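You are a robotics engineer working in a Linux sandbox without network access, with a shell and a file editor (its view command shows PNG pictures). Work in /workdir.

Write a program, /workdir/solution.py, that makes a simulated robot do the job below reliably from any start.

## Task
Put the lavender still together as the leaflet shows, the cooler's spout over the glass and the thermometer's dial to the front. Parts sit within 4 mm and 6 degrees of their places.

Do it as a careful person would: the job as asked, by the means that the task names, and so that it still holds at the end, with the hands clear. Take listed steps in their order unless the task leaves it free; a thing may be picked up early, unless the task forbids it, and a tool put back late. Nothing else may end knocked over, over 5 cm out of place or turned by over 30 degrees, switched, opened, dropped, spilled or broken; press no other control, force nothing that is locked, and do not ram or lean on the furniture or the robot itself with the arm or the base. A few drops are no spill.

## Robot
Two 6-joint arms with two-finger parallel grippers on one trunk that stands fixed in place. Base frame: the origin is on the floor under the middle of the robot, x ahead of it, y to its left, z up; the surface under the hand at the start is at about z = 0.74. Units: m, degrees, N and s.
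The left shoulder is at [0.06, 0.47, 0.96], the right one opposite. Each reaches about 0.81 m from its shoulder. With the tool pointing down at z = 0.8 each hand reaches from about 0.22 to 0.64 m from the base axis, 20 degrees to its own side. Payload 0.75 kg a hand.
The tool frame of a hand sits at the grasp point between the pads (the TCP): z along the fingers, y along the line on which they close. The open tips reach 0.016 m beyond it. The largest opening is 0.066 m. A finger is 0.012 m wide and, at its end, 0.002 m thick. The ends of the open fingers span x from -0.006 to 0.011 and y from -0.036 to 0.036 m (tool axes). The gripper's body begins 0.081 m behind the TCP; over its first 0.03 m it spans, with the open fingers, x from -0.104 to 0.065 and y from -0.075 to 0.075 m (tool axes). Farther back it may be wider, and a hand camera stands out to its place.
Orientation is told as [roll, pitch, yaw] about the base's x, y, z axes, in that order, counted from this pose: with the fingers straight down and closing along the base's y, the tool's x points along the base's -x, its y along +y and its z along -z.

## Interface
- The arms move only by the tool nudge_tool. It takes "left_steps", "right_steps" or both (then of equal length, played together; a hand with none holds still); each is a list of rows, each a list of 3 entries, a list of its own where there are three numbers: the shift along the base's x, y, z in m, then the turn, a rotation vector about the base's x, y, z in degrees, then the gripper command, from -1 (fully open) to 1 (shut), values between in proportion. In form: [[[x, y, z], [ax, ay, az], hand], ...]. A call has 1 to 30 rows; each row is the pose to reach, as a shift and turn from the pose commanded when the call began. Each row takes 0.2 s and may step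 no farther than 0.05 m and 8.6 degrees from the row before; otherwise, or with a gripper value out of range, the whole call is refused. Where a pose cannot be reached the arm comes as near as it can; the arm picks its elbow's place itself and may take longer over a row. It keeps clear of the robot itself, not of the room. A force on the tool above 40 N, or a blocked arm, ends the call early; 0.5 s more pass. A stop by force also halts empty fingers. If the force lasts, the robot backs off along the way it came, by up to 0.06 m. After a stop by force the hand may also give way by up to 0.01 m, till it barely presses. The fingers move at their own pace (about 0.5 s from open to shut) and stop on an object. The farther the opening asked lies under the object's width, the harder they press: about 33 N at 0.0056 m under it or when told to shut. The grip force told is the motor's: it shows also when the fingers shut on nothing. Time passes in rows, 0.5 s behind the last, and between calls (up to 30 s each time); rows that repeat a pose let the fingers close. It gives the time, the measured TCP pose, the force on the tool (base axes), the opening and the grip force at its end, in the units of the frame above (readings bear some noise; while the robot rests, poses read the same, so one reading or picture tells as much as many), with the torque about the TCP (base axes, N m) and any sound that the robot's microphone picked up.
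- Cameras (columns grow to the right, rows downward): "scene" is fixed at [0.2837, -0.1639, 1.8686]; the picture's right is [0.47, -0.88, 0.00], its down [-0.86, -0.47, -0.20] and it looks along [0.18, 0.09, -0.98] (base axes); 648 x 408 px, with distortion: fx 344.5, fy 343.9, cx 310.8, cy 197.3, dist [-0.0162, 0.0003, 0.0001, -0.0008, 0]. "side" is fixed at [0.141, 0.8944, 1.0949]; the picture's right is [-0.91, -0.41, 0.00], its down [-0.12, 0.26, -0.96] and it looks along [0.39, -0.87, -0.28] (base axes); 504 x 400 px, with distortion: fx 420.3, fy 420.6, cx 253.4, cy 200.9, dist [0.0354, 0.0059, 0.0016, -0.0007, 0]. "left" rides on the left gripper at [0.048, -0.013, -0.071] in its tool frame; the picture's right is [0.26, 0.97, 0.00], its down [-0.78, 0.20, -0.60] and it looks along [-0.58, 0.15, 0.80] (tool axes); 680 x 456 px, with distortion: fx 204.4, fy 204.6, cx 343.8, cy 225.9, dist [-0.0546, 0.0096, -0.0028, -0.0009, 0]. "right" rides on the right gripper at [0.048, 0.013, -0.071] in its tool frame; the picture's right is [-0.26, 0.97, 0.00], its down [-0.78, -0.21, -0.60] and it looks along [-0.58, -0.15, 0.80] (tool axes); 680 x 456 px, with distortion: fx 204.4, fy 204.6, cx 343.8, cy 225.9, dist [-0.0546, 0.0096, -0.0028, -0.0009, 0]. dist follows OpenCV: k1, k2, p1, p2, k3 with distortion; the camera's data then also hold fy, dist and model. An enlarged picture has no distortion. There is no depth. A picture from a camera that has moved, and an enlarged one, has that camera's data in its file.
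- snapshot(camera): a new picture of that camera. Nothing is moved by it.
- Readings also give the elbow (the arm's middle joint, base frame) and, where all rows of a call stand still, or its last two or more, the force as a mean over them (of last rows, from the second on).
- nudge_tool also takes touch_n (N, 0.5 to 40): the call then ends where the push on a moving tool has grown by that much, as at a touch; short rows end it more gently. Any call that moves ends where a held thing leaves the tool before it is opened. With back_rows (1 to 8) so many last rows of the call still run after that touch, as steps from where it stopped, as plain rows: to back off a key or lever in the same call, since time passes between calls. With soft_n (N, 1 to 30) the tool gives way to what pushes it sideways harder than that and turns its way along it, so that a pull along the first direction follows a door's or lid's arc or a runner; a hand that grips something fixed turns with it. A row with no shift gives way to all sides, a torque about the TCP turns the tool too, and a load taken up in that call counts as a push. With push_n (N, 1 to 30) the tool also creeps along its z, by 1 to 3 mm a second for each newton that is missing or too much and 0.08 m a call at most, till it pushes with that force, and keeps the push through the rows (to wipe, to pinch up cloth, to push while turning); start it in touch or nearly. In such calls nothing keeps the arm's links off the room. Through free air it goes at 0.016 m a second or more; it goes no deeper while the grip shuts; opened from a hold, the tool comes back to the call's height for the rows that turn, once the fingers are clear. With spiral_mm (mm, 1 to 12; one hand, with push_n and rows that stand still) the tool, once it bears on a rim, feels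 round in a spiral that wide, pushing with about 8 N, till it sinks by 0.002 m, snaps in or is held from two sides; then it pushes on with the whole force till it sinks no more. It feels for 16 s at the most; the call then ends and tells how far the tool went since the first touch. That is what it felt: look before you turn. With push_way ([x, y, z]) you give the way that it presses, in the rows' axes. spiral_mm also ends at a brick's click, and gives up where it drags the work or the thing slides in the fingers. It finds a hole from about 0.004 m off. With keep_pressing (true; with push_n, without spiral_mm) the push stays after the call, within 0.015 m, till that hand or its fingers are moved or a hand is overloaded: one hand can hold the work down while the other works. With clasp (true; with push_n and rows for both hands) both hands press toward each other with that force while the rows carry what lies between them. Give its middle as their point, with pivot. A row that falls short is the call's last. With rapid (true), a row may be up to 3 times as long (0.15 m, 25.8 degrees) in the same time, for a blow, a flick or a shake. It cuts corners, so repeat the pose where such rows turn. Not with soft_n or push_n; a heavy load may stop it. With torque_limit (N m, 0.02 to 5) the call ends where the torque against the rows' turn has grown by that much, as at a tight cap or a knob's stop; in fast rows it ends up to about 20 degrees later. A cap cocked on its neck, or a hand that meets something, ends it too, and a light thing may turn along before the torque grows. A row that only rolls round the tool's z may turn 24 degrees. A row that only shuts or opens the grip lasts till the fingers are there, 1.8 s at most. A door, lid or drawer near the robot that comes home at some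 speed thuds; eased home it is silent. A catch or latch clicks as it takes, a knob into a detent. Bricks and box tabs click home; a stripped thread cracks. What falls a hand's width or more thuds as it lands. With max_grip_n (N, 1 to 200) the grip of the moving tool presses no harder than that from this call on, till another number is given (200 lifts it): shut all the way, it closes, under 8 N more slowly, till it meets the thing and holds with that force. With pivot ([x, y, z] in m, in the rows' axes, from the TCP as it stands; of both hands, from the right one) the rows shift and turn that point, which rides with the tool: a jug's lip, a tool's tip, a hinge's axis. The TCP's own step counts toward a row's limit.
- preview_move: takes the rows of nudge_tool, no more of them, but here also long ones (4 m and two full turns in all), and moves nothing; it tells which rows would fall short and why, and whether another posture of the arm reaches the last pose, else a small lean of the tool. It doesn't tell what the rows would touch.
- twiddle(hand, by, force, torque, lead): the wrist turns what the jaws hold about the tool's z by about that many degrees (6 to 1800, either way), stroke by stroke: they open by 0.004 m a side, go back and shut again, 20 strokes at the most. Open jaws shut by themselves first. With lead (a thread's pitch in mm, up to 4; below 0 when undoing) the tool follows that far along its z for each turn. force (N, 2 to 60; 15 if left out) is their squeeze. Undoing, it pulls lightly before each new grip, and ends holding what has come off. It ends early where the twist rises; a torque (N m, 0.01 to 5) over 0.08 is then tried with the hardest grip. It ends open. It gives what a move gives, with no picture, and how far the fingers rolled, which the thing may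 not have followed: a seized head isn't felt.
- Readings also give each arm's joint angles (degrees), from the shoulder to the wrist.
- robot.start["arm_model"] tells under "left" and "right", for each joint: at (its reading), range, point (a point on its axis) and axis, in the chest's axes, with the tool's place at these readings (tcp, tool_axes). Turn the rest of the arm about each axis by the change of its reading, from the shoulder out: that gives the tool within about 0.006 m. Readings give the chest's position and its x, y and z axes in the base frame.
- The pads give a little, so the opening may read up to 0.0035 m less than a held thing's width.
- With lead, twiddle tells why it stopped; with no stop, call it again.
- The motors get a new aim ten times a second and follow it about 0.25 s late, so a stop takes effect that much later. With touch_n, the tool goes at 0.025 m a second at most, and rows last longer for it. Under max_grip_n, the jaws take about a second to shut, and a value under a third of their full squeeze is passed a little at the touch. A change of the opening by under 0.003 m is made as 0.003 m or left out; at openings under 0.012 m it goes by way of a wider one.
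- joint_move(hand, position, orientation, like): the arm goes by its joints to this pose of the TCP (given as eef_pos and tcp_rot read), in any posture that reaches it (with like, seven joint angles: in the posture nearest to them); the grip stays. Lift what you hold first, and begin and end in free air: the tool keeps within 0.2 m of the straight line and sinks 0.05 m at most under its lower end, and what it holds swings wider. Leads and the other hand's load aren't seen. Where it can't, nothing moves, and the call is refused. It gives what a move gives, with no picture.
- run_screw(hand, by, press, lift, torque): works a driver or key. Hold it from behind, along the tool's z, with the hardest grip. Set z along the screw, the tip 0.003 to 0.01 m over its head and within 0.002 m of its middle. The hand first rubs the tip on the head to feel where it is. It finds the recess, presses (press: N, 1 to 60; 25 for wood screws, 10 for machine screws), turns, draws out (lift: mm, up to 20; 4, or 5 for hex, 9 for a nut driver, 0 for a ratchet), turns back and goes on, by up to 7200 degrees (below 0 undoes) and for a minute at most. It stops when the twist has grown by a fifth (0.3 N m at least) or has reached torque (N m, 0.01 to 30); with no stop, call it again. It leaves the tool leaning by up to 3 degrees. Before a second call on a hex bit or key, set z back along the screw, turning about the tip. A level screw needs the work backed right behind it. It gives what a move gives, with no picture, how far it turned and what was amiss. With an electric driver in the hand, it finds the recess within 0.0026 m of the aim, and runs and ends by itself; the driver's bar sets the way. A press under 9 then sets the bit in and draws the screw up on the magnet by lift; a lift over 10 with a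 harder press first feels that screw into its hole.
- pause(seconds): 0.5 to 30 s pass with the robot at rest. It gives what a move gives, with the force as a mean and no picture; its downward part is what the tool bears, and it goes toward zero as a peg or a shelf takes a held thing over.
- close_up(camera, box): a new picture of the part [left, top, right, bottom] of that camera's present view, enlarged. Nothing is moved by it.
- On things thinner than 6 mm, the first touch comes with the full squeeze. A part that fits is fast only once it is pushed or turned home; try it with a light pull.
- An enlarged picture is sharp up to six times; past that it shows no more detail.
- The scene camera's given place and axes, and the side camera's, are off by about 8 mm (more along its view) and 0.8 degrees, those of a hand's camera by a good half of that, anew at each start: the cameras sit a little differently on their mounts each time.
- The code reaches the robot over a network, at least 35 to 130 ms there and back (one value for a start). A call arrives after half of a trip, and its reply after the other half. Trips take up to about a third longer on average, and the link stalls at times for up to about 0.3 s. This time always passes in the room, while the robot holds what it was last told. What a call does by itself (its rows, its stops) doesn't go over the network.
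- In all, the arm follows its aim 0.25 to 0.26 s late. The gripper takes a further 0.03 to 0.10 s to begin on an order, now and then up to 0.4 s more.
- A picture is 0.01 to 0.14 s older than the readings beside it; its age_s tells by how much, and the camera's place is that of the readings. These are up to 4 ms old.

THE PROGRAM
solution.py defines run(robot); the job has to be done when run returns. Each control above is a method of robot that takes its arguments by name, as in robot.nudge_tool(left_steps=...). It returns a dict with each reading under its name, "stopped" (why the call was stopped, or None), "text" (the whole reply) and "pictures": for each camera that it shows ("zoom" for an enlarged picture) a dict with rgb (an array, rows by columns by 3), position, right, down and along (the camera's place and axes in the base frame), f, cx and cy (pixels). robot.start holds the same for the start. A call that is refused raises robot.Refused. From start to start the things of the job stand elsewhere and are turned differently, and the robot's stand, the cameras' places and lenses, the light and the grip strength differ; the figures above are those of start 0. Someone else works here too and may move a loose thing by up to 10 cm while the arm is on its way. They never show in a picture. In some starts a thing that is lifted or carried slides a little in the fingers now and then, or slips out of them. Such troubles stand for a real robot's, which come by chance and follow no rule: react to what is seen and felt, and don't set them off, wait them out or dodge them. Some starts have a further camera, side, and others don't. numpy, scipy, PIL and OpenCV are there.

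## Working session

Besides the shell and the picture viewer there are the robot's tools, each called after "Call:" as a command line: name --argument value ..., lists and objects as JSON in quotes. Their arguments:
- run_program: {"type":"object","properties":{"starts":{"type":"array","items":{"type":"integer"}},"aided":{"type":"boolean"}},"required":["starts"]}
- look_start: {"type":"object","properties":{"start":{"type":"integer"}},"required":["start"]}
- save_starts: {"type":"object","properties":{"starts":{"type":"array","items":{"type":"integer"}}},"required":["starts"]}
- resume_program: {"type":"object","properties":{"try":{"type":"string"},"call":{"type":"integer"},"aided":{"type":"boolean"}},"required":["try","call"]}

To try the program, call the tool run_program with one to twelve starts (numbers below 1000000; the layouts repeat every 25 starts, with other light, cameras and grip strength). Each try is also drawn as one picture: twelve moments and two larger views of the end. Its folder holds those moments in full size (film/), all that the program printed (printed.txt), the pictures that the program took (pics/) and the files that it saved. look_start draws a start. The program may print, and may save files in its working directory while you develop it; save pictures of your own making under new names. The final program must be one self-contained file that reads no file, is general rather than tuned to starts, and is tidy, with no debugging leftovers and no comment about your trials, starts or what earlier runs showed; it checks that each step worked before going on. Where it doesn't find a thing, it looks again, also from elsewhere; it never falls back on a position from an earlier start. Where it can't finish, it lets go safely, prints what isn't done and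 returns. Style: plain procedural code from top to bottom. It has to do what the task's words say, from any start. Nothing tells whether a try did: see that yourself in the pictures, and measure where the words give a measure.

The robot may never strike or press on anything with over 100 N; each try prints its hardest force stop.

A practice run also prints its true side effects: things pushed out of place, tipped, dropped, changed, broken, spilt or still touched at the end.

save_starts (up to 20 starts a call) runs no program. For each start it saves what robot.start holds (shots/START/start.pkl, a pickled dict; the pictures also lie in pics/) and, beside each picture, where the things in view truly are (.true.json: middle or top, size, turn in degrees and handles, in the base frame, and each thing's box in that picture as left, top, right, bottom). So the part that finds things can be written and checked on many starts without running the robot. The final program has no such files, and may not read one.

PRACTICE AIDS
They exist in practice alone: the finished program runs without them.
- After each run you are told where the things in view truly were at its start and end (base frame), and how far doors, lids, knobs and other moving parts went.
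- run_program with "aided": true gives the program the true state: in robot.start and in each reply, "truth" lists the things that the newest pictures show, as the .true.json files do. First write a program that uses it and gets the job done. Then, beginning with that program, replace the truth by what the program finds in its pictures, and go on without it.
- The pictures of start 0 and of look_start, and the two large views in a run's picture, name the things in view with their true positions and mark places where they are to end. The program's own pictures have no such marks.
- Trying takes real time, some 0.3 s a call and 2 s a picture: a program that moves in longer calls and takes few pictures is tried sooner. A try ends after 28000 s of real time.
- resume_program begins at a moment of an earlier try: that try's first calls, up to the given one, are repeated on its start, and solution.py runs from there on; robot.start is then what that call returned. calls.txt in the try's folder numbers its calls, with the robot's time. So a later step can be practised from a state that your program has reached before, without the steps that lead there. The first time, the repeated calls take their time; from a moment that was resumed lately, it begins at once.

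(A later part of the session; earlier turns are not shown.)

```bash
cd /workdir; cat src/50_belief.py; cat dev/hooks.py dev/base.py dev/dbg90.py; ls runs | tail -80 | tr '\n' ' '
```

```text
# ---------------------------------------------------------------- what is believed about the room

MESHES = {name: build_mesh(pieces) for name, pieces in SHAPES.items()}
FINGER_MESHES = {side: build_mesh(finger_shape(side)) for side in (-1, 1)}
CLOUDS = {name: surface_points(mesh) for name, mesh in MESHES.items()}
ROUND = ("burner", "glass", "pedestal", "column", "sieve", "dome")
MOUNTS = {"left": frame((0.048, -0.013, -0.0705), turn(np.array([-31.17, -24.0, 72.44]) * DEG)),
          "right": frame((0.048, 0.013, -0.0705), turn(np.array([-25.71, -33.37, 100.8]) * DEG))}
LINKS = ("base", "joints", "flange", "tool", "camera")
BLOCKS = [f"{hand} {link}" for hand in HANDS for link in LINKS] + ["scene camera"] + list(SHAPES)
SLOT = {block: slice(6 * k, 6 * k + 6) for k, block in enumerate(BLOCKS)}
UNKNOWNS = 6 * len(BLOCKS)


def spread(shift, angle):
    """Six standard deviations from millimetres and degrees."""
    return np.r_[np.broadcast_to(shift, 3) * MM, np.broadcast_to(angle, 3) * DEG]


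SHAKE = spread(0.5, 0.09)


def first_belief(scene_picture):
    """Each frame's pose in its parent's, and one covariance of all their errors."""
    belief = {"value": {}, "parent": {}, "cov": np.zeros((UNKNOWNS, UNKNOWNS)), "joints": {}, "width": {}}
    for hand in HANDS:
        parent = None
        for link, value, deviation in zip(LINKS, (
                frame(SHOULDER[hand]), np.zeros(6), frame((-0.0006, 0, -0.0018)), frame(), MOUNTS[hand]), (
                spread((4, 4, 2), (0.25, 0.3, 0.7)), np.array([0.05, 0.6, 0.6, 2.3, 2.3, 0.05]) * DEG,
                spread((0.8, 0.8, 1.1), (0.25, 0.25, 2.6)), SHAKE, spread((3, 3, 6), 0.45))):
            belief = with_frame(belief, f"{hand} {link}", value, deviation, parent)
            parent = f"{hand} {link}"
    return with_frame(belief, "scene camera", camera_pose(scene_picture), spread((8, 8, 16), 0.8))


def with_frame(belief, block, value, deviation, parent=None):
    """The belief with all that it held about this frame replaced."""
    cov = belief["cov"].copy()
    cov[SLOT[block]] = cov[:, SLOT[block]] = 0
    cov[SLOT[block], SLOT[block]] = np.diag(deviation ** 2)
    return dict(belief, cov=cov, value={**belief["value"], block: value}, parent={**belief["parent"], block: parent})


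def without(belief, *names):
    return dict(belief, value={block: value for block, value in belief["value"].items() if block not in names})


def middle_of(name, pose):
    return apply(pose, (CLOUDS[name].min(0) + CLOUDS[name].max(0)) / 2)


def centre_of(name, pose):
    """The centre of a thing's skin."""
    return apply(pose, np.average(MESHES[name]["centres"], 0, MESHES[name]["areas"]))


def things_in(belief):
    return [name for name in SHAPES if name in belief["value"]]


def traced(belief, block):
    """A frame's pose in the base frame, and its twist about the base origin per unit of each unknown."""
    if block is None:
        return np.eye(4), np.zeros((6, UNKNOWNS))
    pose, twists = traced(belief, belief["parent"][block])
    hand, _, link = block.partition(" ")
    if link == "joints":
        base = pose @ frame(-SHOULDER[hand])
        tool, axes, points = linkage(hand, belief["joints"][hand] + belief["value"][block])
        axes = axes @ base[:3, :3].T
        twists[:, SLOT[block]] = np.c_[np.cross(apply(base, points), axes), axes].T
        return base @ tool, twists
    pose = pose @ belief["value"][block]
    twists[:, SLOT[block]] = twist_about(pose)
    return pose, twists


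def pose_of(belief, block):
    return traced(belief, block)[0]


def tool_at(belief, hand, joints):
    """The tool's true poses at these joint readings."""
    base, offsets, flange, shake = (belief["value"][f"{hand} {link}"] for link in LINKS[:4])
    return base @ frame(-SHOULDER[hand]) @ linkage(hand, joints + offsets)[0] @ flange @ shake


def joints_to_reach(belief, hand, poses):
    """The joint readings at which the tool truly has these poses."""
    base, offsets, flange, shake = (belief["value"][f"{hand} {link}"] for link in LINKS[:4])
    return joints_for(hand, frame(SHOULDER[hand]) @ inverse(base) @ poses @ inverse(flange @ shake)) - offsets


def corrected(belief, change):
    return dict(belief, value={
        block: value + change[SLOT[block]] if value.ndim == 1 else moved(value, change[SLOT[block]])
        for block, value in belief["value"].items()})


def loosened(belief, block, deviation, pivot=None):
    """The belief after a frame may have shifted and turned by this much, in the axes of the pivot's pose."""
    lever = np.eye(6) if pivot is None else twist_about(inverse(pose_of(belief, block)) @ pivot)
    noise = lever * deviation
    if block in ROUND:
        noise[5] = 0
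    cov = belief["cov"].copy()
    cov[SLOT[block], SLOT[block]] += noise @ noise.T
    return dict(belief, cov=cov)


def fastened(belief, name, parent):
    """The belief that this thing from now on moves with that frame."""
    (pose, twists), (carrier, carrier_twists) = traced(belief, name), traced(belief, parent)
    mixing = np.eye(UNKNOWNS)
    mixing[SLOT[name]] = twist_about(inverse(pose)) @ (twists - carrier_twists)
    return dict(belief, cov=mixing @ belief["cov"] @ mixing.T, parent={**belief["parent"], name: parent},
                value={**belief["value"], name: inverse(carrier) @ pose})


def after_move(belief, hand, joints, width):
    """The belief with an arm's new readings; the play in its joints is forgotten as it moves."""
    way = np.abs(joints - belief["joints"].get(hand, joints)).max()
    belief = dict(belief, joints={**belief["joints"], hand: joints}, width={**belief["width"], hand: width})
    if way < 0.05 * DEG:
        return belief
    block, kept = hand + " tool", 0.95 * np.exp(-way / (15 * DEG))
    shake, cov = belief["value"][block], belief["cov"].copy()
    cov[SLOT[block]] *= kept
    cov[:, SLOT[block]] *= kept
    cov[SLOT[block], SLOT[block]] += np.diag(SHAKE ** 2 * (1 - kept ** 2))
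    shake = frame(kept * shake[:3, 3], turn(kept * turn_of(shake[:3, :3])))
    return dict(belief, cov=cov, value={**belief["value"], block: shake})


# ---------------------------------------------------------------- learning from a picture

def hidden_by_arms(belief, camera_name, origin, points):
    balls = []
    for hand in HANDS:
        if hand != camera_name:
            body = hand_balls(hand, 0)[2 * len(FINGER_BALLS):]
            balls += [arm_balls(hand, belief["joints"][hand]),
                      np.c_[apply(pose_of(belief, hand + " tool"), body[:, :3]), body[:, 3]]]
    balls = np.concatenate(balls)
    centres, rays = balls[:, :3] - origin, points - origin
    along = np.clip(unit(rays) @ centres.T, 0, np.linalg.norm(rays, axis=1)[:, None])
    return ((centres ** 2).sum(1) - 2 * along * (unit(rays) @ centres.T) + along ** 2 < balls[:, 3] ** 2).any(1)


def expected_lines(belief, picture, names, spacing=5.0):
    """The outline points expected in a picture, each with its twist against the camera per unknown."""
    camera, camera_twists = traced(belief, picture["camera"] + " camera")
    scene, twists = {}, {}
    for name in things_in(belief):
        pose, twists[name] = traced(belief, name)
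        scene[name] = MESHES[name], pose
    for hand in HANDS:
        tool, tool_twists = traced(belief, hand + " tool")
        for side, mesh in FINGER_MESHES.items():
            finger = f"{hand} finger {side}"
            scene[finger] = mesh, tool @ frame((0, side * (belief["width"][hand] / 2 - 0.0003), 0))
            twists[finger] = tool_twists
    lines = outline(picture, camera, scene, names, spacing)
    if lines is None:
        return None
    keep = ~hidden_by_arms(belief, picture["camera"], camera[:3, 3], lines["point"])
    lines = {key: value[keep] for key, value in lines.items()}
    lines["body"] = np.array([names.index(name) for name in lines["name"]], int)
    return dict(lines, camera=camera, twists=np.array([twists[name] - camera_twists for name in names])) \
        if keep.sum() > 5 else None


def root_of(cov):
    values, axes = np.linalg.eigh(cov)
    return axes[:, values > 1e-14] * np.sqrt(values[values > 1e-14])


def slopes_of(lines, root):
    """How many pixels each outline point moves outward per standard deviation of each unknown."""
    slopes, forces = np.zeros((len(lines["body"]), root.shape[1])), wrenches(lines)
    for body, twists in enumerate(lines["twists"]):
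        slopes[lines["body"] == body] = forces[lines["body"] == body] @ (twists @ root)
    return slopes


def views_of(belief, pictures, names):
    """The pictures that should show any of the named outlines, each with these."""
    views = [(picture, expected_lines(belief, picture, names)) for picture in pictures]
    return [(picture, lines) for picture, lines in views if lines is not None]


def evidence(picture, lines, root, slack):
    """For each outline point: its slopes, the edges near it, how wide to look, its share, and what it tells of."""
    slopes = slopes_of(lines, root)
    blur = np.hypot(0.8, 0.35 * MM * lines["scale"])
    width = np.hypot(blur, slack * np.clip(1.5 * np.linalg.norm(slopes, axis=1), 1, 4.5))
    offsets, weights = edge_choices(picture, lines, int(np.clip(2.2 * width.max(), 4, 12)))
    share = np.minimum(1, 50 / np.bincount(lines["body"])[lines["body"]])
    return slopes, offsets, weights, width, share, np.where(lines["paint"] != lines["behind"], lines["name"], "")


def fitted(belief, pictures, names):
    """The belief after the named outlines are laid on the pictures' edges; also each one's size and fit."""
    views = views_of(belief, pictures, names)
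    if not views:
        return belief, {}
    root = root_of(belief["cov"])
    state = np.zeros(root.shape[1])
    slopes = [slopes_of(lines, root) for _, lines in views]
    doubt = max(np.median(np.linalg.norm(rows, axis=1)) for rows in slopes)
    if doubt > 2.5:
        main = np.linalg.eigh(sum(rows.T @ rows / (rows ** 2).sum() for rows in slopes))[1]
        main = main[:, ::-1][:, :4 + 2 * len(views)]
        state = main @ rough_match(views, root @ main)
    for slack in (1, 0.5, 0.2, 0) if doubt > 2.5 else (1, 0.4, 0):
        if state.any():
            views = views_of(corrected(belief, root @ state), pictures, names)
            if not views:
                return belief, {}
        columns = zip(*(evidence(picture, lines, root, slack) for picture, lines in views))
        slopes, offsets, weights, width, share, telling = map(np.concatenate, columns)
        step = np.zeros(len(state))
        for _ in range(3):
            aims, trust = assign(offsets, weights, slopes @ step, width)
            weighted = slopes.T * (trust * share / width ** 2)
            information = np.eye(len(state)) + weighted @ slopes
            step = np.linalg.solve(information, weighted @ aims - state)
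        state = state + step
    belief = dict(corrected(belief, root @ state), cov=root @ np.linalg.solve(information, root.T))
    shown = {name: telling == name for name in names if name in telling}
    return belief, {name: (rows.sum(), np.average(trust[rows], weights=share[rows])) for name, rows in shown.items()}


def fit_of(fits, names, few=2):
    """How well the named things fit a picture, taken together; few outline points count for little."""
    counts, qualities = np.array([fits.get(name, (0, 0)) for name in names]).T
    return counts @ qualities / (counts.sum() + few)


# ---------------------------------------------------------------- finding things

WORK_AREA = np.array([(0.2, -0.68), (0.88, 0.68)])
BOARD_HEIGHT = 0.016
ALIKE_TURNS = {"pot": 2, "stove": 6}


def best_places(belief, picture, name, attitudes, area):
    """Poses in an area at which this thing, resting in one of these attitudes, best fits the picture's colours."""
    camera, mesh = pose_of(belief, picture["camera"] + " camera"), MESHES[name]
    cell = np.clip(0.15 * (camera[2, 3] - TABLE), 0.08, 0.16)
    steps = np.arange(-cell / 2, cell / 2, 0.006)
    shifts = np.stack(np.meshgrid(steps, steps, 0), -1).reshape(-1, 3)
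    main_paint = np.bincount(mesh["paints"], mesh["areas"] * (mesh["paints"] != PAINTS.index("steel"))).argmax()
    found = []
    for x in np.arange(area[0, 0] + cell / 2, area[1, 0], cell):
        for y in np.arange(area[0, 1] + cell / 2, area[1, 1], cell):
            local = apply(inverse(camera), shifts * 1.5 + (x, y, TABLE + 0.03))
            pixels = project(picture, local)[local[:, 2] > 0.05]
            columns, rows = pixels[inside(picture, pixels)].astype(int).T
            if paint_map(picture, main_paint, 2.0)[rows, columns].max(initial=0) < 0.3:
                continue
            for attitude in attitudes:
                pose = frame((x, y, TABLE)) @ attitude
                lines = outline(picture, camera, {name: (mesh, pose)}, [name], 3.0, -150)
                if lines is None or len(telling_points(lines, 80)) < 8:
                    continue
                lines = {key: value[telling_points(lines, 80)] for key, value in lines.items()}
                places = project(picture, apply(inverse(camera), lines["point"])[:, None] + shifts @ camera[:3, :3])
                blur = float(np.clip(np.round(0.003 * np.median(lines["scale"])), 1, 6))
                scores = contrast(picture, lines, places, blur)
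                for _ in range(2):
                    best = scores.argmax()
                    found.append((scores[best], frame(shifts[best]) @ pose))
                    scores[np.linalg.norm(shifts - shifts[best], axis=1) < 0.03] = -1
    return [(score, pose) for score, pose in sorted(found, key=lambda entry: -entry[0]) if score > 0.08]


def on_ground(belief, picture, name, pose):
    """The pose of a thing that was taken to be on the table, raised along the line of sight if it is over the board."""
    if "board" not in belief["value"] or name == "rest":
        return pose
    ray = pose_of(belief, picture["camera"] + " camera")[:3, 3] - pose[:3, 3]
    corner = CLOUDS["board"].max(0)
    raised = frame(ray / ray[2] * BOARD_HEIGHT) @ pose
    return raised if (np.abs(middle_of(name, inverse(pose_of(belief, "board")) @ raised)) < corner)[:2].all() else pose


def overlaps(belief, name, pose):
    """Whether a thing at this pose would stand in another."""
    points = apply(pose, CLOUDS[name])
    for other in things_in(belief):
        local = apply(inverse(pose_of(belief, other)), points)
        low, high = CLOUDS[other].min(0), CLOUDS[other].max(0)
        if other != name and ((local > low) & (local < high - (0, 0, 0.007))).all(1).mean() > 0.3:
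            return True
    return False


def with_sighting(belief, picture, name, pose):
    """The belief with a thing added where this camera sees it, so as wrongly placed as the camera is."""
    belief = with_frame(belief, name, pose, np.zeros(6))
    level = pose[2, 2] > 0.999 and pose[2, 3] < TABLE + 0.001
    slack = spread((5, 5, 0.1), (0.05, 0.05, 4)) if level else spread((5, 5, 2), (4, 4, 8))
    belief = loosened(belief, name, slack, frame(middle_of(name, pose)))
    camera, twists = traced(belief, picture["camera"] + " camera")
    ray, drift = pose[:3, 3] - camera[:3, 3], twists[:3] + np.cross(twists[3:].T, pose[:3, 3]).T
    mixing = np.eye(UNKNOWNS)
    mixing[SLOT[name]] += np.r_[pose[:3, :3].T @ (drift - np.outer(ray / ray[2], drift[2])),
                                np.outer(pose[2, :3], twists[5]) * (name not in ROUND)]
    return dict(belief, cov=mixing @ belief["cov"] @ mixing.T)


def turns_of(name):
    return np.arange(0, 360 / ALIKE_TURNS.get(name, 1), 6) * DEG


def best_turned(belief, picture, name):
    """The belief with a nearly round thing turned about its axis to where its small features fit best."""
    best, best_belief = -np.inf, belief
    for angle in turns_of(name):
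        trial = with_turn(belief, name, angle)
        lines = expected_lines(trial, picture, [name], 2.5)
        if lines is None:
            continue
        width = np.hypot(1, 1.2 * MM * lines["scale"])
        trust = assign(*edge_choices(picture, lines, 6), np.zeros(len(width)), width)[1]
        if (trust - 0.3).sum() > best:
            best, best_belief = (trust - 0.3).sum(), trial
    return best_belief


def best_screwed(belief, picture, name):
    """The belief with a lying coil turned about its axis, and shifted along it to suit, to where it fits best."""
    trials = [loosened(with_turn(belief, name, angle), name, spread((1, 1, 4), (1, 1, 10)))
              for angle in turns_of(name)[::4]]
    return max((fitted(trial, [picture], [name]) for trial in trials), key=lambda guess: fit_of(guess[1], [name]))[0]


def with_turn(belief, name, angle):
    turned = frame(axes=about("z", angle))
    mixing = np.eye(UNKNOWNS)
    mixing[SLOT[name], SLOT[name]] = twist_about(inverse(turned))
    return dict(belief, cov=mixing @ belief["cov"] @ mixing.T,
                value={**belief["value"], name: belief["value"][name] @ turned})


# ======== dev hooks
import time as _time, pickle as _pickle, builtins as _bi
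_LOG=open('log.txt','w')
def _p(*a,**k): _bi.print(*a,file=_LOG,flush=True)
np.set_printoptions(suppress=True, precision=1, linewidth=200)
_TN={'spirit burner':'burner','stove ring':'stove','still pot':'pot','still column':'column','lavender sieve':'sieve','onion dome':'dome','catch glass':'glass','cooler pedestal':'pedestal','cooler bucket':'bucket','cooling coil':'coil','swan neck pipe':'pipe','dial thermometer':'dial','pipe rest':'rest'}
_D={'calls':0,'pics':0,'truth':{},'looks':[],'job':None,'t0':_time.time(),'servo':[],'reply':None}
class _Robot:
    def __init__(s,r): s._r=r;s.start=r.start;s.Refused=r.Refused
    def __getattr__(s,k):
        f=getattr(s._r,k)
        def g(**a):
            r=f(**a);_D['calls']+=1
            if r.get('pictures'): _D['pics']+=1
            elif 't' in r: _D['reply']=r
            for t in r.get('truth') or []: _D['truth'][_TN.get(t['name'],t['name'])]=dict(t,call=_D['calls'])
            if r.get('stopped'): _p('   STOPPED',k,r['stopped'],'|',r['text'][:80].replace('\n',' '))
            return r
        return g
def _wrap(name,after=None,before=None):
    f=globals()[name]
    def g(*a,**k):
        s=before(*a,**k) if before else None
        r=f(*a,**k)
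        if after: after(r,s,*a,**k)
        return r
    globals()[name]=g
def _head(tag):
    def b(job,*a,**k):
        _D['job']=job
        _p('[%d %.0fs] %s'%(_D['calls'],_time.time()-_D['t0'],tag),*[x for x in a if isinstance(x,str)])
        if tag=='take':
            n,x=a;f=lambda t:'az%d t%d r%d'%(np.arctan2(t[1,2],t[0,2])/DEG,np.arccos(-t[2,2])/DEG,np.arcsin(t[2,1])/DEG)
            _p('   plan',x.hand,'%.1f'%x.cost,f(x.start.pose@x.grasp),'->',f(x.goal.pose@x.grasp),x.goal.support,x.goal.pose[:3,3]/MM)
        if tag in('take','put'): _D['name']=a[0]
    return b
def _vs_truth(job,n):
    t=_D['truth'].get(n);p=pose_of(job['belief'],n)
    s='%s at %s tilt %.1f yaw %.0f'%(n,(p[:3,3]-(0,0,TABLE))/MM,np.arccos(min(1,p[2,2]))/DEG,yaw_of(p)/DEG)
    if t and t['call']==_D['calls']:
        c=apply(p,np.array({'bucket':(-10.5,0,42.5),'pipe':(0,-85,80),'dial':(0,0,48.4),'rest':(0,-67.5,50)}.get(n,(0,0,CLOUDS[n][:,2].max()/2/MM)))*MM)
        s+=' | est-true %s foot %.0f tilt %s yaw %s'%((c-t['centre'])/MM,(t['foot_top_z'][0]-TABLE)/MM,t['tilt'],t['yaw']+90)
    return s
def _look_b(job,camera,*a,**k): return job['belief']
_fitted=fitted
def fitted(*a):
    r=_fitted(*a);_D['fits']=(_D.get('fits',[])+[r[1]])[-2:];return r
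def _look_a(P,b0,job,camera,*a,**k):
    n=_D.get('name');b=job['belief'];P['number']=_D['pics']
    s='   look%d %s '%(_D['pics'],camera)+' '.join('%s%d:%d'%(m[:3],v[0],v[1]*100) for m,v in _D['fits'][-1].items())
    if camera in HANDS: s+=' | tool %s'%((pose_of(b,camera+' tool')-pose_of(b0,camera+' tool'))[:3,3]/MM)
    _p(s)
    _D['looks'].append([_D['pics'],{k:v for k,v in P.items() if k not in('rgb','smooth','table','maps')},dict(b0,cov=b0['cov'].astype('f')),dict(b,cov=None),dict(job['held']),n,dict(_D['truth'])])
def _refind_a(r,b0,job,pictures,n,slack):
    b=job['belief'];near,far=[fit_of(f,with_load(b,n)) for f in _D['fits']]
    s='     refind%s %d near %.2f far %.2f%s'%('' if r else ' FAILED',_D['fits'][0].get(n,(0,))[0],near,far,' FAR' if far>near+UNLIKELY else '')
    if n in job['held'].values():
        d=b['value'][n]@inverse(b0['value'][n]);s+=' inhand %s %s'%((apply(d,PAD)-PAD)/MM,turn_of(d[:3,:3])/DEG)
    _p(s+'\n       '+_vs_truth(job,n))
    for l in _D['looks'][-len(pictures):]: l[3]=dict(b,cov=None)
def _settle_b(job,hand,goal,points,*a,**k): return _D['calls'],miss_of(job,hand,goal,points)
def _settle_a(r,s,job,hand,goal,points,*a,**k):
    m=miss_of(job,hand,goal,points)
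    _p('   settle %d: %.1f,%.1f -> %.1f,%.1f'%(_D['calls']-s[0],s[1][0]/MM,s[1][1]/MM,m[0]/MM,m[1]/MM),'' if r else 'FAIL','trim',np.round(job['trim'][hand]/DEG,2).tolist())
def _glide_a(r,s,job,hand,goal,*a,**k):
    _p('   glide miss',(pose_of(job['belief'],hand+' tool')-goal)[:3,3]/MM,'F',_D['reply'][hand+'_contact_force'])
def _play_a(r,s,job,hand,commands,**k):
    _D['servo'].append((hand,job['held'][hand],np.array(commands)[-4:],job['belief']['joints'][hand],_D['reply'][hand+'_contact_force'],_D['calls']))
def _open_a(r,s,job,hand,o,**k): _p('   opening %.1f -> %.1f force %s'%(o/MM,job['belief']['width'][hand]/MM,_D['reply'][hand+'_gripper_force']))
def _find_a(r,s,job,n,*a,**k): _p('   find',n,r,_vs_truth(job,n) if r else '')
for _n in ('take_stock','get_to_know','take','put','free_hands','set_down','search_with_hands','go_to_see','resting_places','forget','set_aside','look_over'): _wrap(_n,before=_head(_n))
_wrap('look',_look_a,_look_b);_wrap('refind',_refind_a,_look_b);_wrap('settle',_settle_a,_settle_b);_wrap('glide',_glide_a);_wrap('set_opening',_open_a);_wrap('play',_play_a);_wrap('find',_find_a)
_wrap('look_over',lambda r,s,job:_p('   look_over',' '.join('%s%d:%d'%(m[:3],v[0],v[1]*100) for m,v in _D['fits'][-1].items())));_wrap('read_turn',lambda r,s,job,n:_p('   read_turn',_vs_truth(job,n)));_wrap('lower',lambda r,s,*a:_p('   lower',r));_wrap('is_seated',lambda r,s,job,n:_p('   seated',n,r,(inverse(seat_of(job,n).pose)@pose_of(job['belief'],n))[:3,3]/MM))
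class Mishap(Exception):
    def __init__(s,m): super().__init__(m);_p('   MISHAP',_D['calls'],m)
_run=run
def run(robot):
    try: _run(_Robot(robot))
    except Exception:
        import traceback;_p(traceback.format_exc());print(traceback.format_exc()[-400:])
    print('END',_D['calls'],'calls',_D['pics'],'pics %.0fs cpu %.0fs'%(_time.time()-_D['t0'],_time.process_time()))
    _pickle.dump({'looks':_D['looks'],'servo':_D['servo'],'tints':{c:colour_cast(p) for c,p in robot.start['pictures'].items()}},open('log.pkl','wb'))
import os;os.environ["OPENBLAS_NUM_THREADS"]="1"
import pickle,glob,json,time,sys
for f in sorted(glob.glob('/workdir/src/[0-8]*.py')): exec(compile(open(f).read().replace('["scene camera"]','["scene camera","side camera"]' if os.environ.get('OLD') else '["scene camera"]'),f,'exec'))
np.set_printoptions(suppress=True, precision=2, linewidth=200)
TN={'spirit burner':'burner','stove ring':'stove','still pot':'pot','still column':'column','lavender sieve':'sieve','onion dome':'dome','catch glass':'glass','cooler pedestal':'pedestal','cooler bucket':'bucket','cooling coil':'coil','swan neck pipe':'pipe','dial thermometer':'dial'}
def true_poses(truth):
    out={}
    for n,t in truth.items():
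        if n not in TN: continue
        k=TN[n];R=about('z',(t['yaw']+90)*DEG)
        off={'bucket':(10.5,0,0),'pipe':(0,85,0)}.get(k,(0,0,0))
        p=np.array(t['centre'])+R@np.array(off)*MM;p[2]=TABLE
        out[k]=frame(p,R)
    if 'pipe' in out: out['rest']=out['pipe'].copy()
    return out
def draw(P,lines,scale=1,extra=None):
    im=cv2.resize(P['rgb'][...,::-1],None,fx=scale,fy=scale,interpolation=cv2.INTER_CUBIC).copy()
    if lines is not None:
        for i,u in enumerate((lines['pixel']+0.5)*scale-0.5):
            col=(0,255,0) if extra is None or extra[i] else (255,0,255)
            cv2.circle(im,(int(round(u[0]*16)),int(round(u[1]*16))),12,col,-1,cv2.LINE_AA,4)
    return im
def sheet(ims,cols,path,size=None):
    if size: ims=[cv2.resize(i,size,interpolation=cv2.INTER_AREA) for i in ims]
    h=max(i.shape[0] for i in ims);w=max(i.shape[1] for i in ims)
    ims=[cv2.copyMakeBorder(i,0,h-i.shape[0],0,w-i.shape[1],0) for i in ims]
    ims+=[ims[0]*0]*(-len(ims)%cols)
    cv2.imwrite(path,np.vstack([np.hstack(ims[i:i+cols]) for i in range(0,len(ims),cols)]))
R0=np.diag([-1.,1,-1])
def read_tool(st,h): return frame(st[h+'_eef_pos'],Rotation.from_euler('xyz',st[h+'_tcp_rot'],degrees=True).as_matrix()@R0)
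def warp(P,cam,c,u,v,w,h,s):
    a=(np.arange(w)-w/2)/s/1000;b=(h/2-np.arange(h))/s/1000
    X=np.array(c)+a[None,:,None]*np.array(u)+b[:,None,None]*np.array(v)
    U=project(P,apply(inverse(cam),X)).astype('f')
    return cv2.remap(P['rgb'][...,::-1],U[...,0],U[...,1],cv2.INTER_CUBIC)
def grid(im,s,step=10,c=(0,0),lab=2):
    h,w=im.shape[:2];o=im.copy();G=[(k,int(round(w/2+(k*step-c[0])*s)),int(round(h/2-(k*step-c[1])*s))) for k in range(-60,61)]
    for k,x,y in G: cv2.line(o,(x,0),(x,h),(255,255,0),1);cv2.line(o,(0,y),(w,y),(255,255,0),1)
    o=cv2.addWeighted(o,0.25,im,0.75,0)
    for k,x,y in G:
        if k%lab==0: cv2.putText(o,str(k*step),(x-8,12),0,0.4,(0,0,255),1);cv2.putText(o,str(k*step),(0,y+4),0,0.4,(0,0,255),1)
    return o
def shot(s):
    st=pickle.load(open(f'/workdir/shots/{s}/start.pkl','rb'));tr={}
    for f in glob.glob(f'/workdir/shots/{s}/pics/*.true.json'):
        for t in json.load(open(f))['things']: tr[t['name']]=t
    return st,true_poses(tr)
exec(open('/workdir/dev/base.py').read())
r='/workdir/runs/032_start90/'
D=pickle.load(open(r+'log.pkl','rb'));L={l[0]:l for l in D['looks']}
files=sorted(glob.glob(r+'pics/*.json'))
def pic(l):
    for f in files:
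        j=json.load(open(f))
        if np.allclose(j['position'],l[1]['position']) and abs(j['f']-l[1]['f'])<1e-6 and abs(j['cx']-l[1]['cx'])<1e-6 and j.get('age_s')==l[1].get('age_s'): return f[:-5]+'.png'
ims=[]
for n in (172,174,175,176,177,181):
    f=pic(L[n]);print(n,f);ims.append(cv2.imread(f))
sheet(ims,3,'/tmp/d90.png',(560,376))
b=L[175][3];T=pose_of(b,'left tool');C=pose_of(b,'column')
print('tool in column',(inverse(C)@T)[:3].round(4)*[1,1,1,1000])
print('way_out',way_out(T))
for s in D['servo']:
    if 296<=s[5]<=309:
        t=tool_at(b,'left',s[3]);c=tool_at(b,'left',s[2])
        print(s[5],s[0],s[1],'pos',((t[:3,3]-T[:3,3])/MM),'in tool',(inverse(T)@t)[:3,3]/MM,'turn',turn_of(T[:3,:3].T@t[:3,:3])/DEG,'cmd',(inverse(T)@c[-1])[:3,3]/MM,'F',s[4])
for n in (174,176,178):
    print(n,{k:(v['centre'],v['tilt']) for k,v in L[n][6].items() if k in('pot','column','stove')})
023_start39 023_start40 023_start41 023_start42 023_start44 023_start45 023_start46 023_start48 023_start49 023_start61 024_start42 025_start42 026_start42 027_start62 027_start63 027_start64 027_start65 027_start66 027_start67 027_start68 027_start69 027_start70 027_start71 027_start72 027_start73 028_start74 028_start75 028_start76 028_start77 028_start78 028_start79 028_start80 028_start81 028_start82 028_start83 028_start84 028_start85 029_start86 029_start87 029_start88 029_start89 030_start100 030_start101 030_start102 030_start103 030_start104 030_start105 031_start106 031_start107 031_start108 031_start109 031_start110 031_start111 031_start112 031_start113 031_start114 031_start115 031_start116 031_start117 032_start110 032_start28 032_start86 032_start90 033_start90 034_start90 035_start90 036_start90 037_start90 038_start118 038_start119 038_start120 038_start121 038_start122 038_start123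 038_start124 038_start125 038_start126 038_start127 038_start135 038_start140 
```

View /workdir/runs/038_start135/pics/410_right.png

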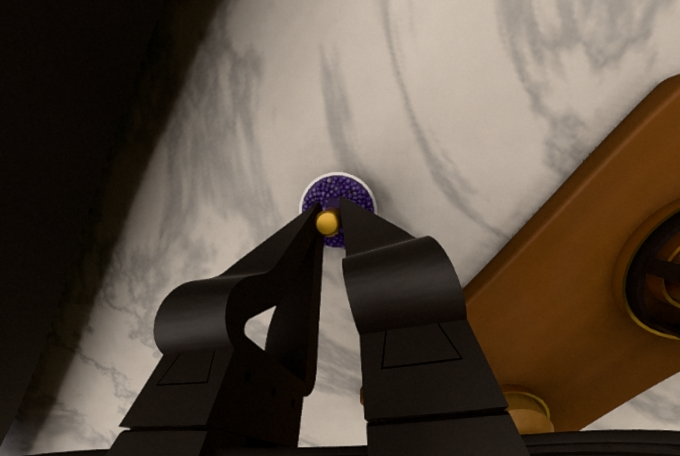

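```bash
cd /workdir; ls runs/038_start135 runs/038_start135/film; ls runs/038_start135/pics/*.png | tail -70 | xargs -n1 basename | tr '\n' ' '; ls runs/038_start122/pics/*.png | tail -70 | xargs -n1 basename | tr '\n' ' '; ls start0/pics
```

```text
runs/038_start135:
calls.txt
film
film.png
pics
printed.txt
solution.py

runs/038_start135/film:
00_0s.png
01_46s.png
02_98s.png
03_155s.png
04_216s.png
05_316s.png
06_466s.png
07_596s.png
08_658s.png
09_769s.png
10_914s.png
11_1040s.png
485_zoom.png 488_left.png 489_zoom.png 492_zoom.png 493_zoom.png 494_zoom.png 495_zoom.png 496_zoom.png 497_zoom.png 498_zoom.png 499_zoom.png 500_zoom.png 501_scene.png 504_zoom.png 505_zoom.png 506_zoom.png 507_right.png 509_right.png 511_right.png 514_right.png 516_right.png 517_zoom.png 519_right.png 520_zoom.png 527_right.png 528_zoom.png 534_right.png 535_zoom.png 538_right.png 539_zoom.png 540_scene.png 543_right.png 545_right.png 548_right.png 551_right.png 554_right.png 556_right.png 558_right.png 561_right.png 565_right.png 566_scene.png 571_zoom.png 572_zoom.png 573_zoom.png 574_left.png 576_left.png 578_left.png 581_left.png 583_left.png 584_zoom.png 586_left.png 587_zoom.png 591_left.png 592_zoom.png 596_left.png 597_zoom.png 600_left.png 601_zoom.png 605_zoom.png 606_zoom.png 607_zoom.png 609_right.png 611_right.png 613_right.png 616_right.png 619_right.png 623_right.png 625_right.png 628_right.png 631_right.png 515_zoom.png 518_left.png 519_zoom.png 522_zoom.png 523_zoom.png 524_zoom.png 525_zoom.png 526_zoom.png 527_zoom.png 528_zoom.png 529_zoom.png 530_zoom.png 531_zoom.png 536_zoom.png 537_right.png 538_zoom.png 539_right.png 541_right.png 543_right.png 546_right.png 552_right.png 553_zoom.png 555_right.png 556_zoom.png 559_right.png 560_zoom.png 562_right.png 563_zoom.png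 566_right.png 567_zoom.png 568_zoom.png 570_right.png 573_right.png 578_right.png 585_right.png 588_right.png 590_right.png 592_right.png 594_right.png 597_right.png 598_zoom.png 604_left.png 605_zoom.png 606_zoom.png 607_left.png 609_left.png 611_left.png 615_left.png 617_left.png 618_zoom.png 620_left.png 621_zoom.png 624_left.png 625_zoom.png 631_left.png 632_zoom.png 636_left.png 637_zoom.png 640_zoom.png 641_zoom.png 642_zoom.png 644_right.png 646_right.png 651_right.png 654_right.png 657_right.png 661_right.png 663_right.png 665_right.png 669_right.png 000_left.json
000_left.png
000_right.json
000_right.png
000_scene.json
000_scene.png
000_side.json
000_side.png
```

```bash
cd /workdir; ls runs/038_start135/pics/*.png | xargs -n1 basename | awk -F_ '$1>=405 && $1<=490' | tr '\n' ' '; cat > /tmp/sh.py <<'E'
import sys,cv2,glob,numpy as np
def sheet(fs,cols,path,size):
    ims=[]
    for f in fs:
        im=cv2.resize(cv2.imread(f),size,interpolation=cv2.INTER_AREA);cv2.putText(im,f.split('/')[-1][:-4],(3,14),0,0.5,(0,255,0),1);ims.append(im)
    ims+=[ims[0]*0]*(-len(ims)%cols)
    cv2.imwrite(path,np.vstack([np.hstack(ims[i:i+cols]) for i in range(0,len(ims),cols)]))
r,a,b=sys.argv[1],int(sys.argv[2]),int(sys.argv[3])
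fs=[f for f in sorted(glob.glob(f'/workdir/runs/{r}/pics/*.png')) if a<=int(f.split('/')[-1].split('_')[0])<=b]
cols=int(sys.argv[4]) if len(sys.argv)>4 else 5
w=1700//cols
sheet(fs,cols,'/tmp/sheet.png',(w,w*2//3))
E
python3 /tmp/sh.py 038_start135 410 460 6
```

```text
405_right.png 408_right.png 410_right.png 413_right.png 414_scene.png 417_scene.png 418_zoom.png 419_zoom.png 420_zoom.png 422_right.png 423_zoom.png 424_zoom.png 425_zoom.png 428_left.png 430_left.png 432_left.png 436_left.png 438_left.png 439_zoom.png 440_left.png 441_zoom.png 444_left.png 445_zoom.png 450_left.png 451_zoom.png 455_left.png 456_zoom.png 457_scene.png 459_left.png 461_left.png 464_left.png 467_left.png 469_left.png 470_zoom.png 473_left.png 474_zoom.png 479_left.png 480_zoom.png 484_left.png 485_zoom.png 488_left.png 489_zoom.png 
```

View /tmp/sheet.png

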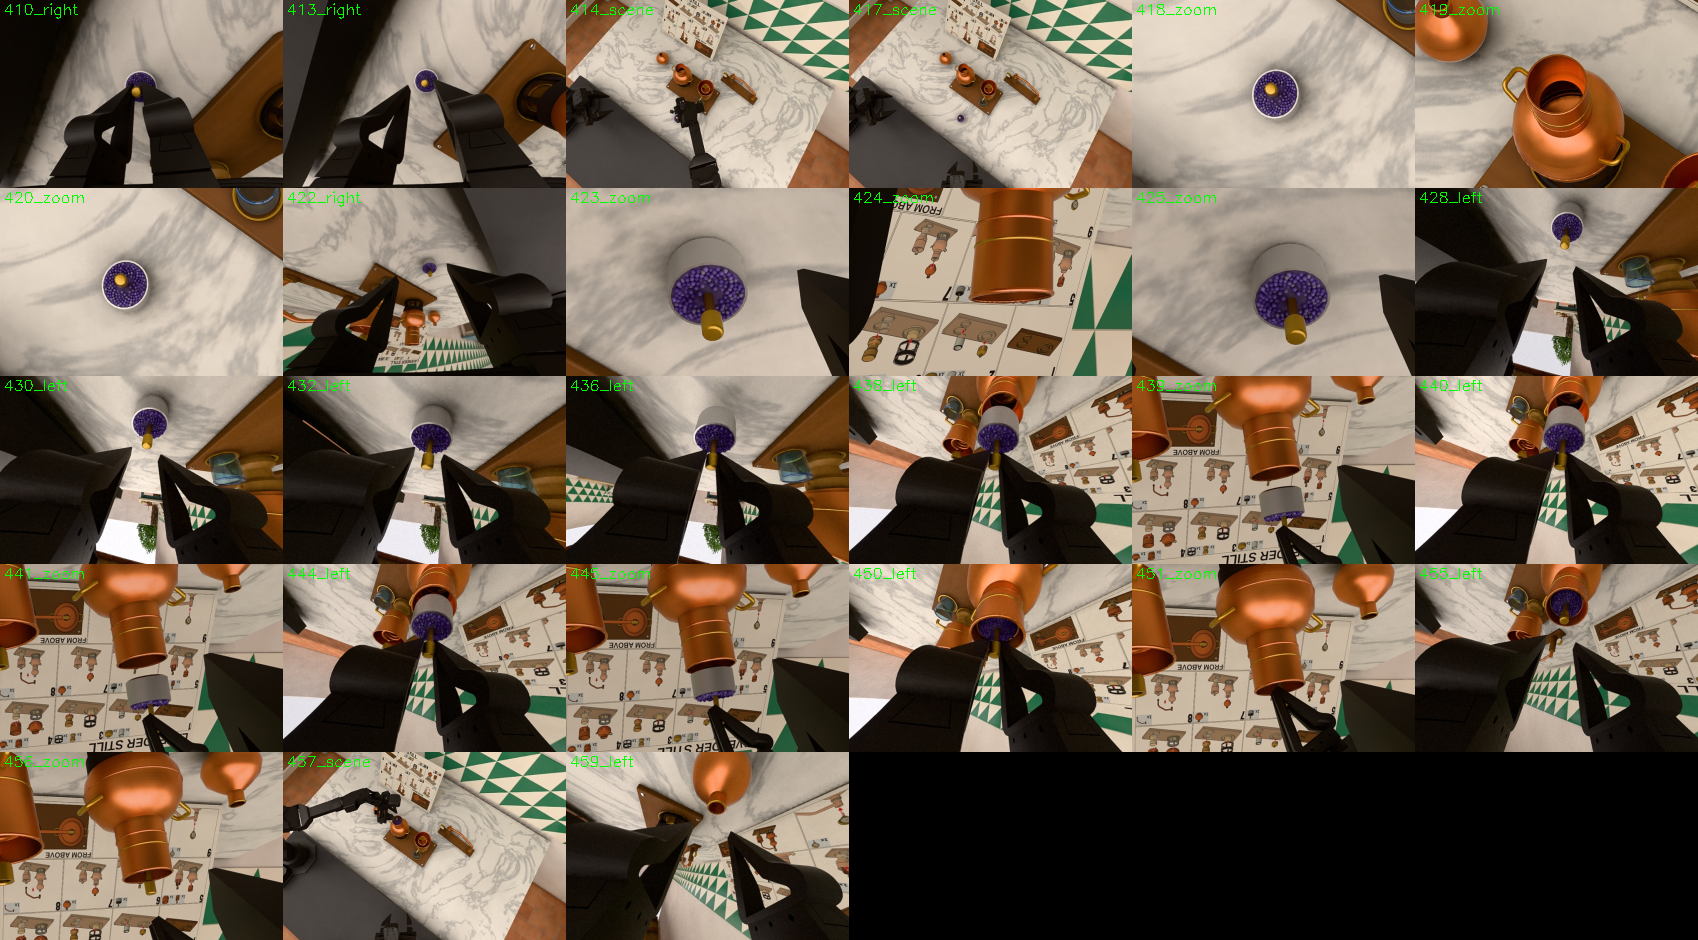

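```bash
cd /workdir; cat src/20_mesh.py; nproc; ls runs/*/log.pkl | wc -l; grep -n "read_turn\|look_over" runs/032_start86/log.txt; ls dev
```

```text
def rings_of(piece):
    """The cross sections (in mm) whose skin is this piece of a shape."""
    kind, points = piece[0], np.array(piece[2], float)
    if kind == "box":
        (x0, y0, z0), (x1, y1, z1) = points
        corners = np.array([(x0, y0), (x1, y0), (x1, y1), (x0, y1)])
        middle = np.tile(corners.mean(0), (4, 1))
        rings = np.array([np.c_[xy, np.full(4, z)] for xy, z in
                          ((middle, z0), (corners, z0), (corners, z1), (middle, z1))])
        return rings @ about("z", piece[3] * DEG).T if len(piece) > 3 else rings
    if kind == "skin":
        return points
    if kind == "tube":
        steps = unit(np.diff(points, axis=0))
        ways = unit(np.r_[steps[:1], steps[1:] + steps[:-1], steps[-1:]])
        angles = np.arange(12)[:, None] * np.pi / 6
        side, rings = np.array([0.6, 0.64, 0.48]), []
        for point, way in zip(points, ways):
            side = unit(side - way * (side @ way))
            rings.append(point + piece[3] * (np.cos(angles) * side + np.sin(angles) * np.cross(way, side)))
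        return np.array([np.tile(points[0], (12, 1))] + rings + [np.tile(points[-1], (12, 1))])
    count = 32 if points[:, 0].max() > 13 else 20
    angles = np.arange(count) * 2 * np.pi / count
    rings = np.stack([points[:, :1] * np.cos(angles), points[:, :1] * np.sin(angles),
                      np.repeat(points[:, 1:], count, 1)], -1)
    if kind == "disc":
        rings = rings @ about("y", np.pi / 2).T
    return rings + (piece[3] if len(piece) > 3 else 0)


def build_mesh(pieces):
    points, faces, paints, edges = [], [], [], []
    point_count = face_count = 0
    for piece in pieces:
        rings = rings_of(piece) * MM
        k, n = rings.shape[:2]
        v = point_count + np.arange(k * n).reshape(k, n)
        w = np.roll(v, -1, 1)
        f = face_count + np.arange((k - 1) * n).reshape(k - 1, n)
        points.append(rings.reshape(-1, 3))
        faces.append(np.stack([v[:-1], w[:-1], w[1:], v[1:]], -1).reshape(-1, 4))
        paints.append(np.full(f.size, PAINTS.index(piece[1])))
        edges.append(np.stack([v[:-1], v[1:], np.roll(f, 1, 1), f], -1).reshape(-1, 4))
        edges.append(np.stack([v[1:-1], w[1:-1], f[:-1], f[1:]], -1).reshape(-1, 4))
        if np.allclose(rings[0], rings[-1]):
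            edges.append(np.stack([v[0], w[0], f[-1], f[0]], -1))
        point_count += v.size
        face_count += f.size
    points, faces = np.concatenate(points), np.concatenate(faces)
    quads = points[faces]
    normals = np.cross(quads[:, 2] - quads[:, 0], quads[:, 3] - quads[:, 1])
    centres, edges = quads.mean(1), np.concatenate(edges)
    convex = ((centres[edges[:, 3]] - points[edges[:, :2]].mean(1)) * normals[edges[:, 2]]).sum(1) < 0
    return {"points": points, "faces": faces, "paints": np.concatenate(paints), "edges": edges[convex],
            "normals": unit(normals), "centres": centres, "areas": np.linalg.norm(normals, axis=1) / 2}


def surface_points(mesh, spacing=0.004):
    """Points spread evenly over a mesh."""
    random = np.random.default_rng(0)
    count = int(8 * mesh["areas"].sum() / spacing ** 2)
    quads = mesh["points"][random.choice(mesh["faces"], count, p=mesh["areas"] / mesh["areas"].sum())]
    u, v = random.random((2, count, 1))
    points = (quads[:, 0] * (1 - u) + quads[:, 1] * u) * (1 - v) + (quads[:, 3] * (1 - u) + quads[:, 2] * u) * v
    points = np.r_[mesh["points"], points]
    return points[np.unique(np.floor(points / spacing), axis=0, return_index=True)[1]]


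# ---------------------------------------------------------------- pictures

def camera_pose(picture):
    axes = np.array([picture["right"], picture["down"], picture["along"]], float).T
    return frame(picture["position"], turn(turn_of(axes)))


def project(picture, points):
    """Pixels of points given in the camera's axes."""
    depth = np.maximum(points[..., 2], 0.004)
    x, y = points[..., 0] / depth, points[..., 1] / depth
    if picture.get("dist") is not None:
        k1, k2, p1, p2, k3 = picture["dist"]
        r2 = np.minimum(x * x + y * y, 9)
        scale = 1 + r2 * (k1 + r2 * (k2 + r2 * k3))
        x, y = (x * scale + 2 * p1 * x * y + p2 * (r2 + 2 * x * x),
                y * scale + 2 * p2 * x * y + p1 * (r2 + 2 * y * y))
    return np.stack([x * picture["f"] + picture["cx"], y * picture.get("fy", picture["f"]) + picture["cy"]], -1)


def inside(picture, pixels, margin=0):
    height, width = picture["rgb"].shape[:2]
    return ((pixels > margin) & (pixels < np.array([width, height]) - 1 - margin)).all(-1)


def cast(bodies, rays):
    """Depth, paint and body of the first face that each ray (z = 1) meets; bodies are in camera axes."""
    depth, paint, owner = np.full(len(rays), np.inf), np.full(len(rays), -1), np.full(len(rays), -1)
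    for number, (mesh, points, normals, front) in enumerate(bodies):
        quads = points[mesh["faces"][front]]
        ahead = quads[..., 2] > 0.002
        flat = quads[..., :2] / np.maximum(quads[..., 2:], 1e-6)
        low, high = flat.min(1), flat.max(1)
        low[~ahead.any(1)] = np.inf
        near = np.flatnonzero(((rays[:, :2] >= low.min(0, initial=np.inf))
                               & (rays[:, :2] <= high.max(0, initial=-np.inf))).all(1))
        x, y = rays[near, :1], rays[near, 1:2]
        ray, face = np.nonzero((x >= low[:, 0]) & (x <= high[:, 0]) & (y >= low[:, 1]) & (y <= high[:, 1]))
        ray = near[ray]
        sides = np.cross(quads, np.roll(quads, -1, 1))
        hit = (np.einsum("ijk,ik->ij", sides[face], rays[ray]) <= 1e-14).all(1)
        ray, face = ray[hit], face[hit]
        normal = normals[front][face]
        reach = (normal * quads[face, 0]).sum(1) / np.minimum((normal * rays[ray]).sum(1), -1e-9)
        order = np.argsort(-reach)
        order = order[(reach[order] < depth[ray[order]]) & (reach[order] > 0.002)]
        depth[ray[order]], owner[ray[order]] = reach[order], number
        paint[ray[order]] = mesh["paints"][front][face[order]]
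    return depth, paint, owner


def seen_from(camera, mesh, pose):
    local = inverse(camera) @ pose
    normals = mesh["normals"] @ local[:3, :3].T
    front = (normals * apply(local, mesh["centres"])).sum(1) < -1e-9
    return mesh, apply(local, mesh["points"]), normals, front


def outline(picture, camera, scene, wanted, spacing, margin=4):
    """Points along the visible outlines of the wanted things; scene maps names to (mesh, pose)."""
    names = list(scene)
    bodies = [seen_from(camera, *scene[name]) for name in names]
    found = []
    for name in wanted:
        mesh, points, _, front = bodies[names.index(name)]
        edges = mesh["edges"][front[mesh["edges"][:, 2]] != front[mesh["edges"][:, 3]]]
        a, b = points[edges[:, 0]], points[edges[:, 1]]
        length = np.linalg.norm(project(picture, a) - project(picture, b), axis=1)
        length = np.cumsum(np.minimum(length, 2500) * (np.maximum(a[:, 2], b[:, 2]) > 0.01))
        if not len(length):
            continue
        marks = np.arange(spacing / 2, length[-1], spacing)
        index = np.searchsorted(length, marks)
        part = ((length[index] - marks) / np.diff(length, prepend=0)[index])[:, None]
        edges, a, b = edges[index], a[index], b[index]
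        point = a + part * (b - a)
        face = np.where(front[edges[:, 2]], edges[:, 2], edges[:, 3])
        outward = unit(np.cross(b - a, point))
        outward *= np.sign((outward * (point - points[mesh["faces"][face]].mean(1))).sum(1))[:, None]
        keep = (point[:, 2] > 0.012) & inside(picture, project(picture, point), margin)
        found.append([array[keep] for array in (point, unit(b - a), outward, mesh["paints"][face],
                                                np.full(len(point), names.index(name)))])
    if not found:
        return None
    point, along, outward, paint, body = (np.concatenate(column) for column in zip(*found))
    pixel = project(picture, point)
    tangent = unit(project(picture, point + 1e-5 * along) - pixel)
    normal = np.c_[tangent[:, 1], -tangent[:, 0]]
    scale = ((project(picture, point + 1e-5 * outward) - pixel) * normal).sum(1) / 1e-5
    normal, scale = normal * np.sign(scale)[:, None], np.maximum(np.abs(scale), 1.0)
    beside = point + outward * (0.5 / scale)[:, None]
    depth, behind, _ = cast(bodies, beside / beside[:, 2:])
    keep = depth > point[:, 2] - 0.001 - 2 / scale
    lines = {"point": apply(camera, point), "push": (outward * scale[:, None]) @ camera[:3, :3].T, "pixel": pixel,
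             "normal": normal, "scale": scale, "paint": paint, "behind": behind, "name": np.array(names)[body]}
    return {key: value[keep] for key, value in lines.items()} if keep.any() else None

2
72
237:[174 331s] look_over
241:   look_over gla427:69 sto902:71
361:   read_turn stove at [531.7  87.5  16.1] tilt 0.0 yaw 0 | est-true [ 1.7  3.5 -0. ] foot 16 tilt 0 yaw 0.0
367:   read_turn bucket at [ 404.9 -238.     0.1] tilt 0.0 yaw 31 | est-true [2.9 3.6 0.6] foot 0 tilt 0 yaw 31.0
428:   read_turn bucket at [533.7 -82.   84.9] tilt 0.2 yaw 0 | est-true [3.1 3.  0.4] foot 85 tilt 0 yaw 0.0
488:   read_turn pot at [532.8  86.9  66.1] tilt 0.1 yaw -180 | est-true [2.8 3.  0.1] foot 66 tilt 0 yaw 180.0
494:   read_turn coil at [ 523.3 -280.9   -0.1] tilt 0.1 yaw 7 | est-true [3.3 3.1 0.5] foot 0 tilt 0 yaw 6.0
718:   read_turn stove at [532.3  87.6  16.1] tilt 0.1 yaw 0 | est-true [2.3 3.6 0. ] foot 16 tilt 0 yaw 0.0
723:   read_turn pot at [532.8  87.8  66.1] tilt 0.2 yaw -180 | est-true [2.7 3.8 0.1] foot 66 tilt 0 yaw 180.0
728:   read_turn bucket at [533.5 -80.8  85. ] tilt 0.2 yaw 0 | est-true [2.9 4.  0.5] foot 85 tilt 0 yaw 0.0
893:[562 1162s] look_over
898:   look_over gla134:64 sto101:28 ped21:73 pot173:70 buc229:60 col50:41 coi27:81 sie4:2 dom103:67 pip211:64 dia158:38
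ba.py
base.py
coil1.py
coil10.py
coil11.py
coil2.py
coil3.py
coil4.py
coil5.py
coil6.py
coil7.py
coil8.py
coil9.py
coil_looks.pkl
collect.py
collect2.py
collect3.py
colours.pkl
colours_collect.py
colours_fit.py
dbg110.py
dbg22.py
dbg38.py
dbg90.py
dbg_find.py
dbg_rest.py
dbg_slip.py
digest.sh
ends.py
fake.py
fingers.py
hooks.py
ident.py
ident2.py
ident_an.py
inject.py
inject2.py
inject3.py
kin0.py
kin1.py
kinerr.pkl
kinerr.py
kinfit.py
kinfit2.py
loc0.pkl
loc10.pkl
loc4.pkl
localize.py
mounts.pkl
movers.py
movers2.py
nearfar.py
over.py
paint_samples.pkl
quals.py
relook.py
rows22.pkl
sagfit.py
seg.sh
servo_test.py
shapefit.py
shapes_v0.py
shapes_v1.py
shapes_v2_ba.py
shapes_v3.py
slides.py
t_aloft.py
t_dial.py
t_done.py
t_drops.py
t_fallen.py
t_find.py
t_fit.py
t_laden.py
t_phantom.py
t_pipe.py
t_plan.py
t_refind.py
t_search.py
t_servo.py
t_stage.py
t_stove.py
t_swing.py
t_turn.py
t_turn2.py
view0.py
why.py
wobble.py
```

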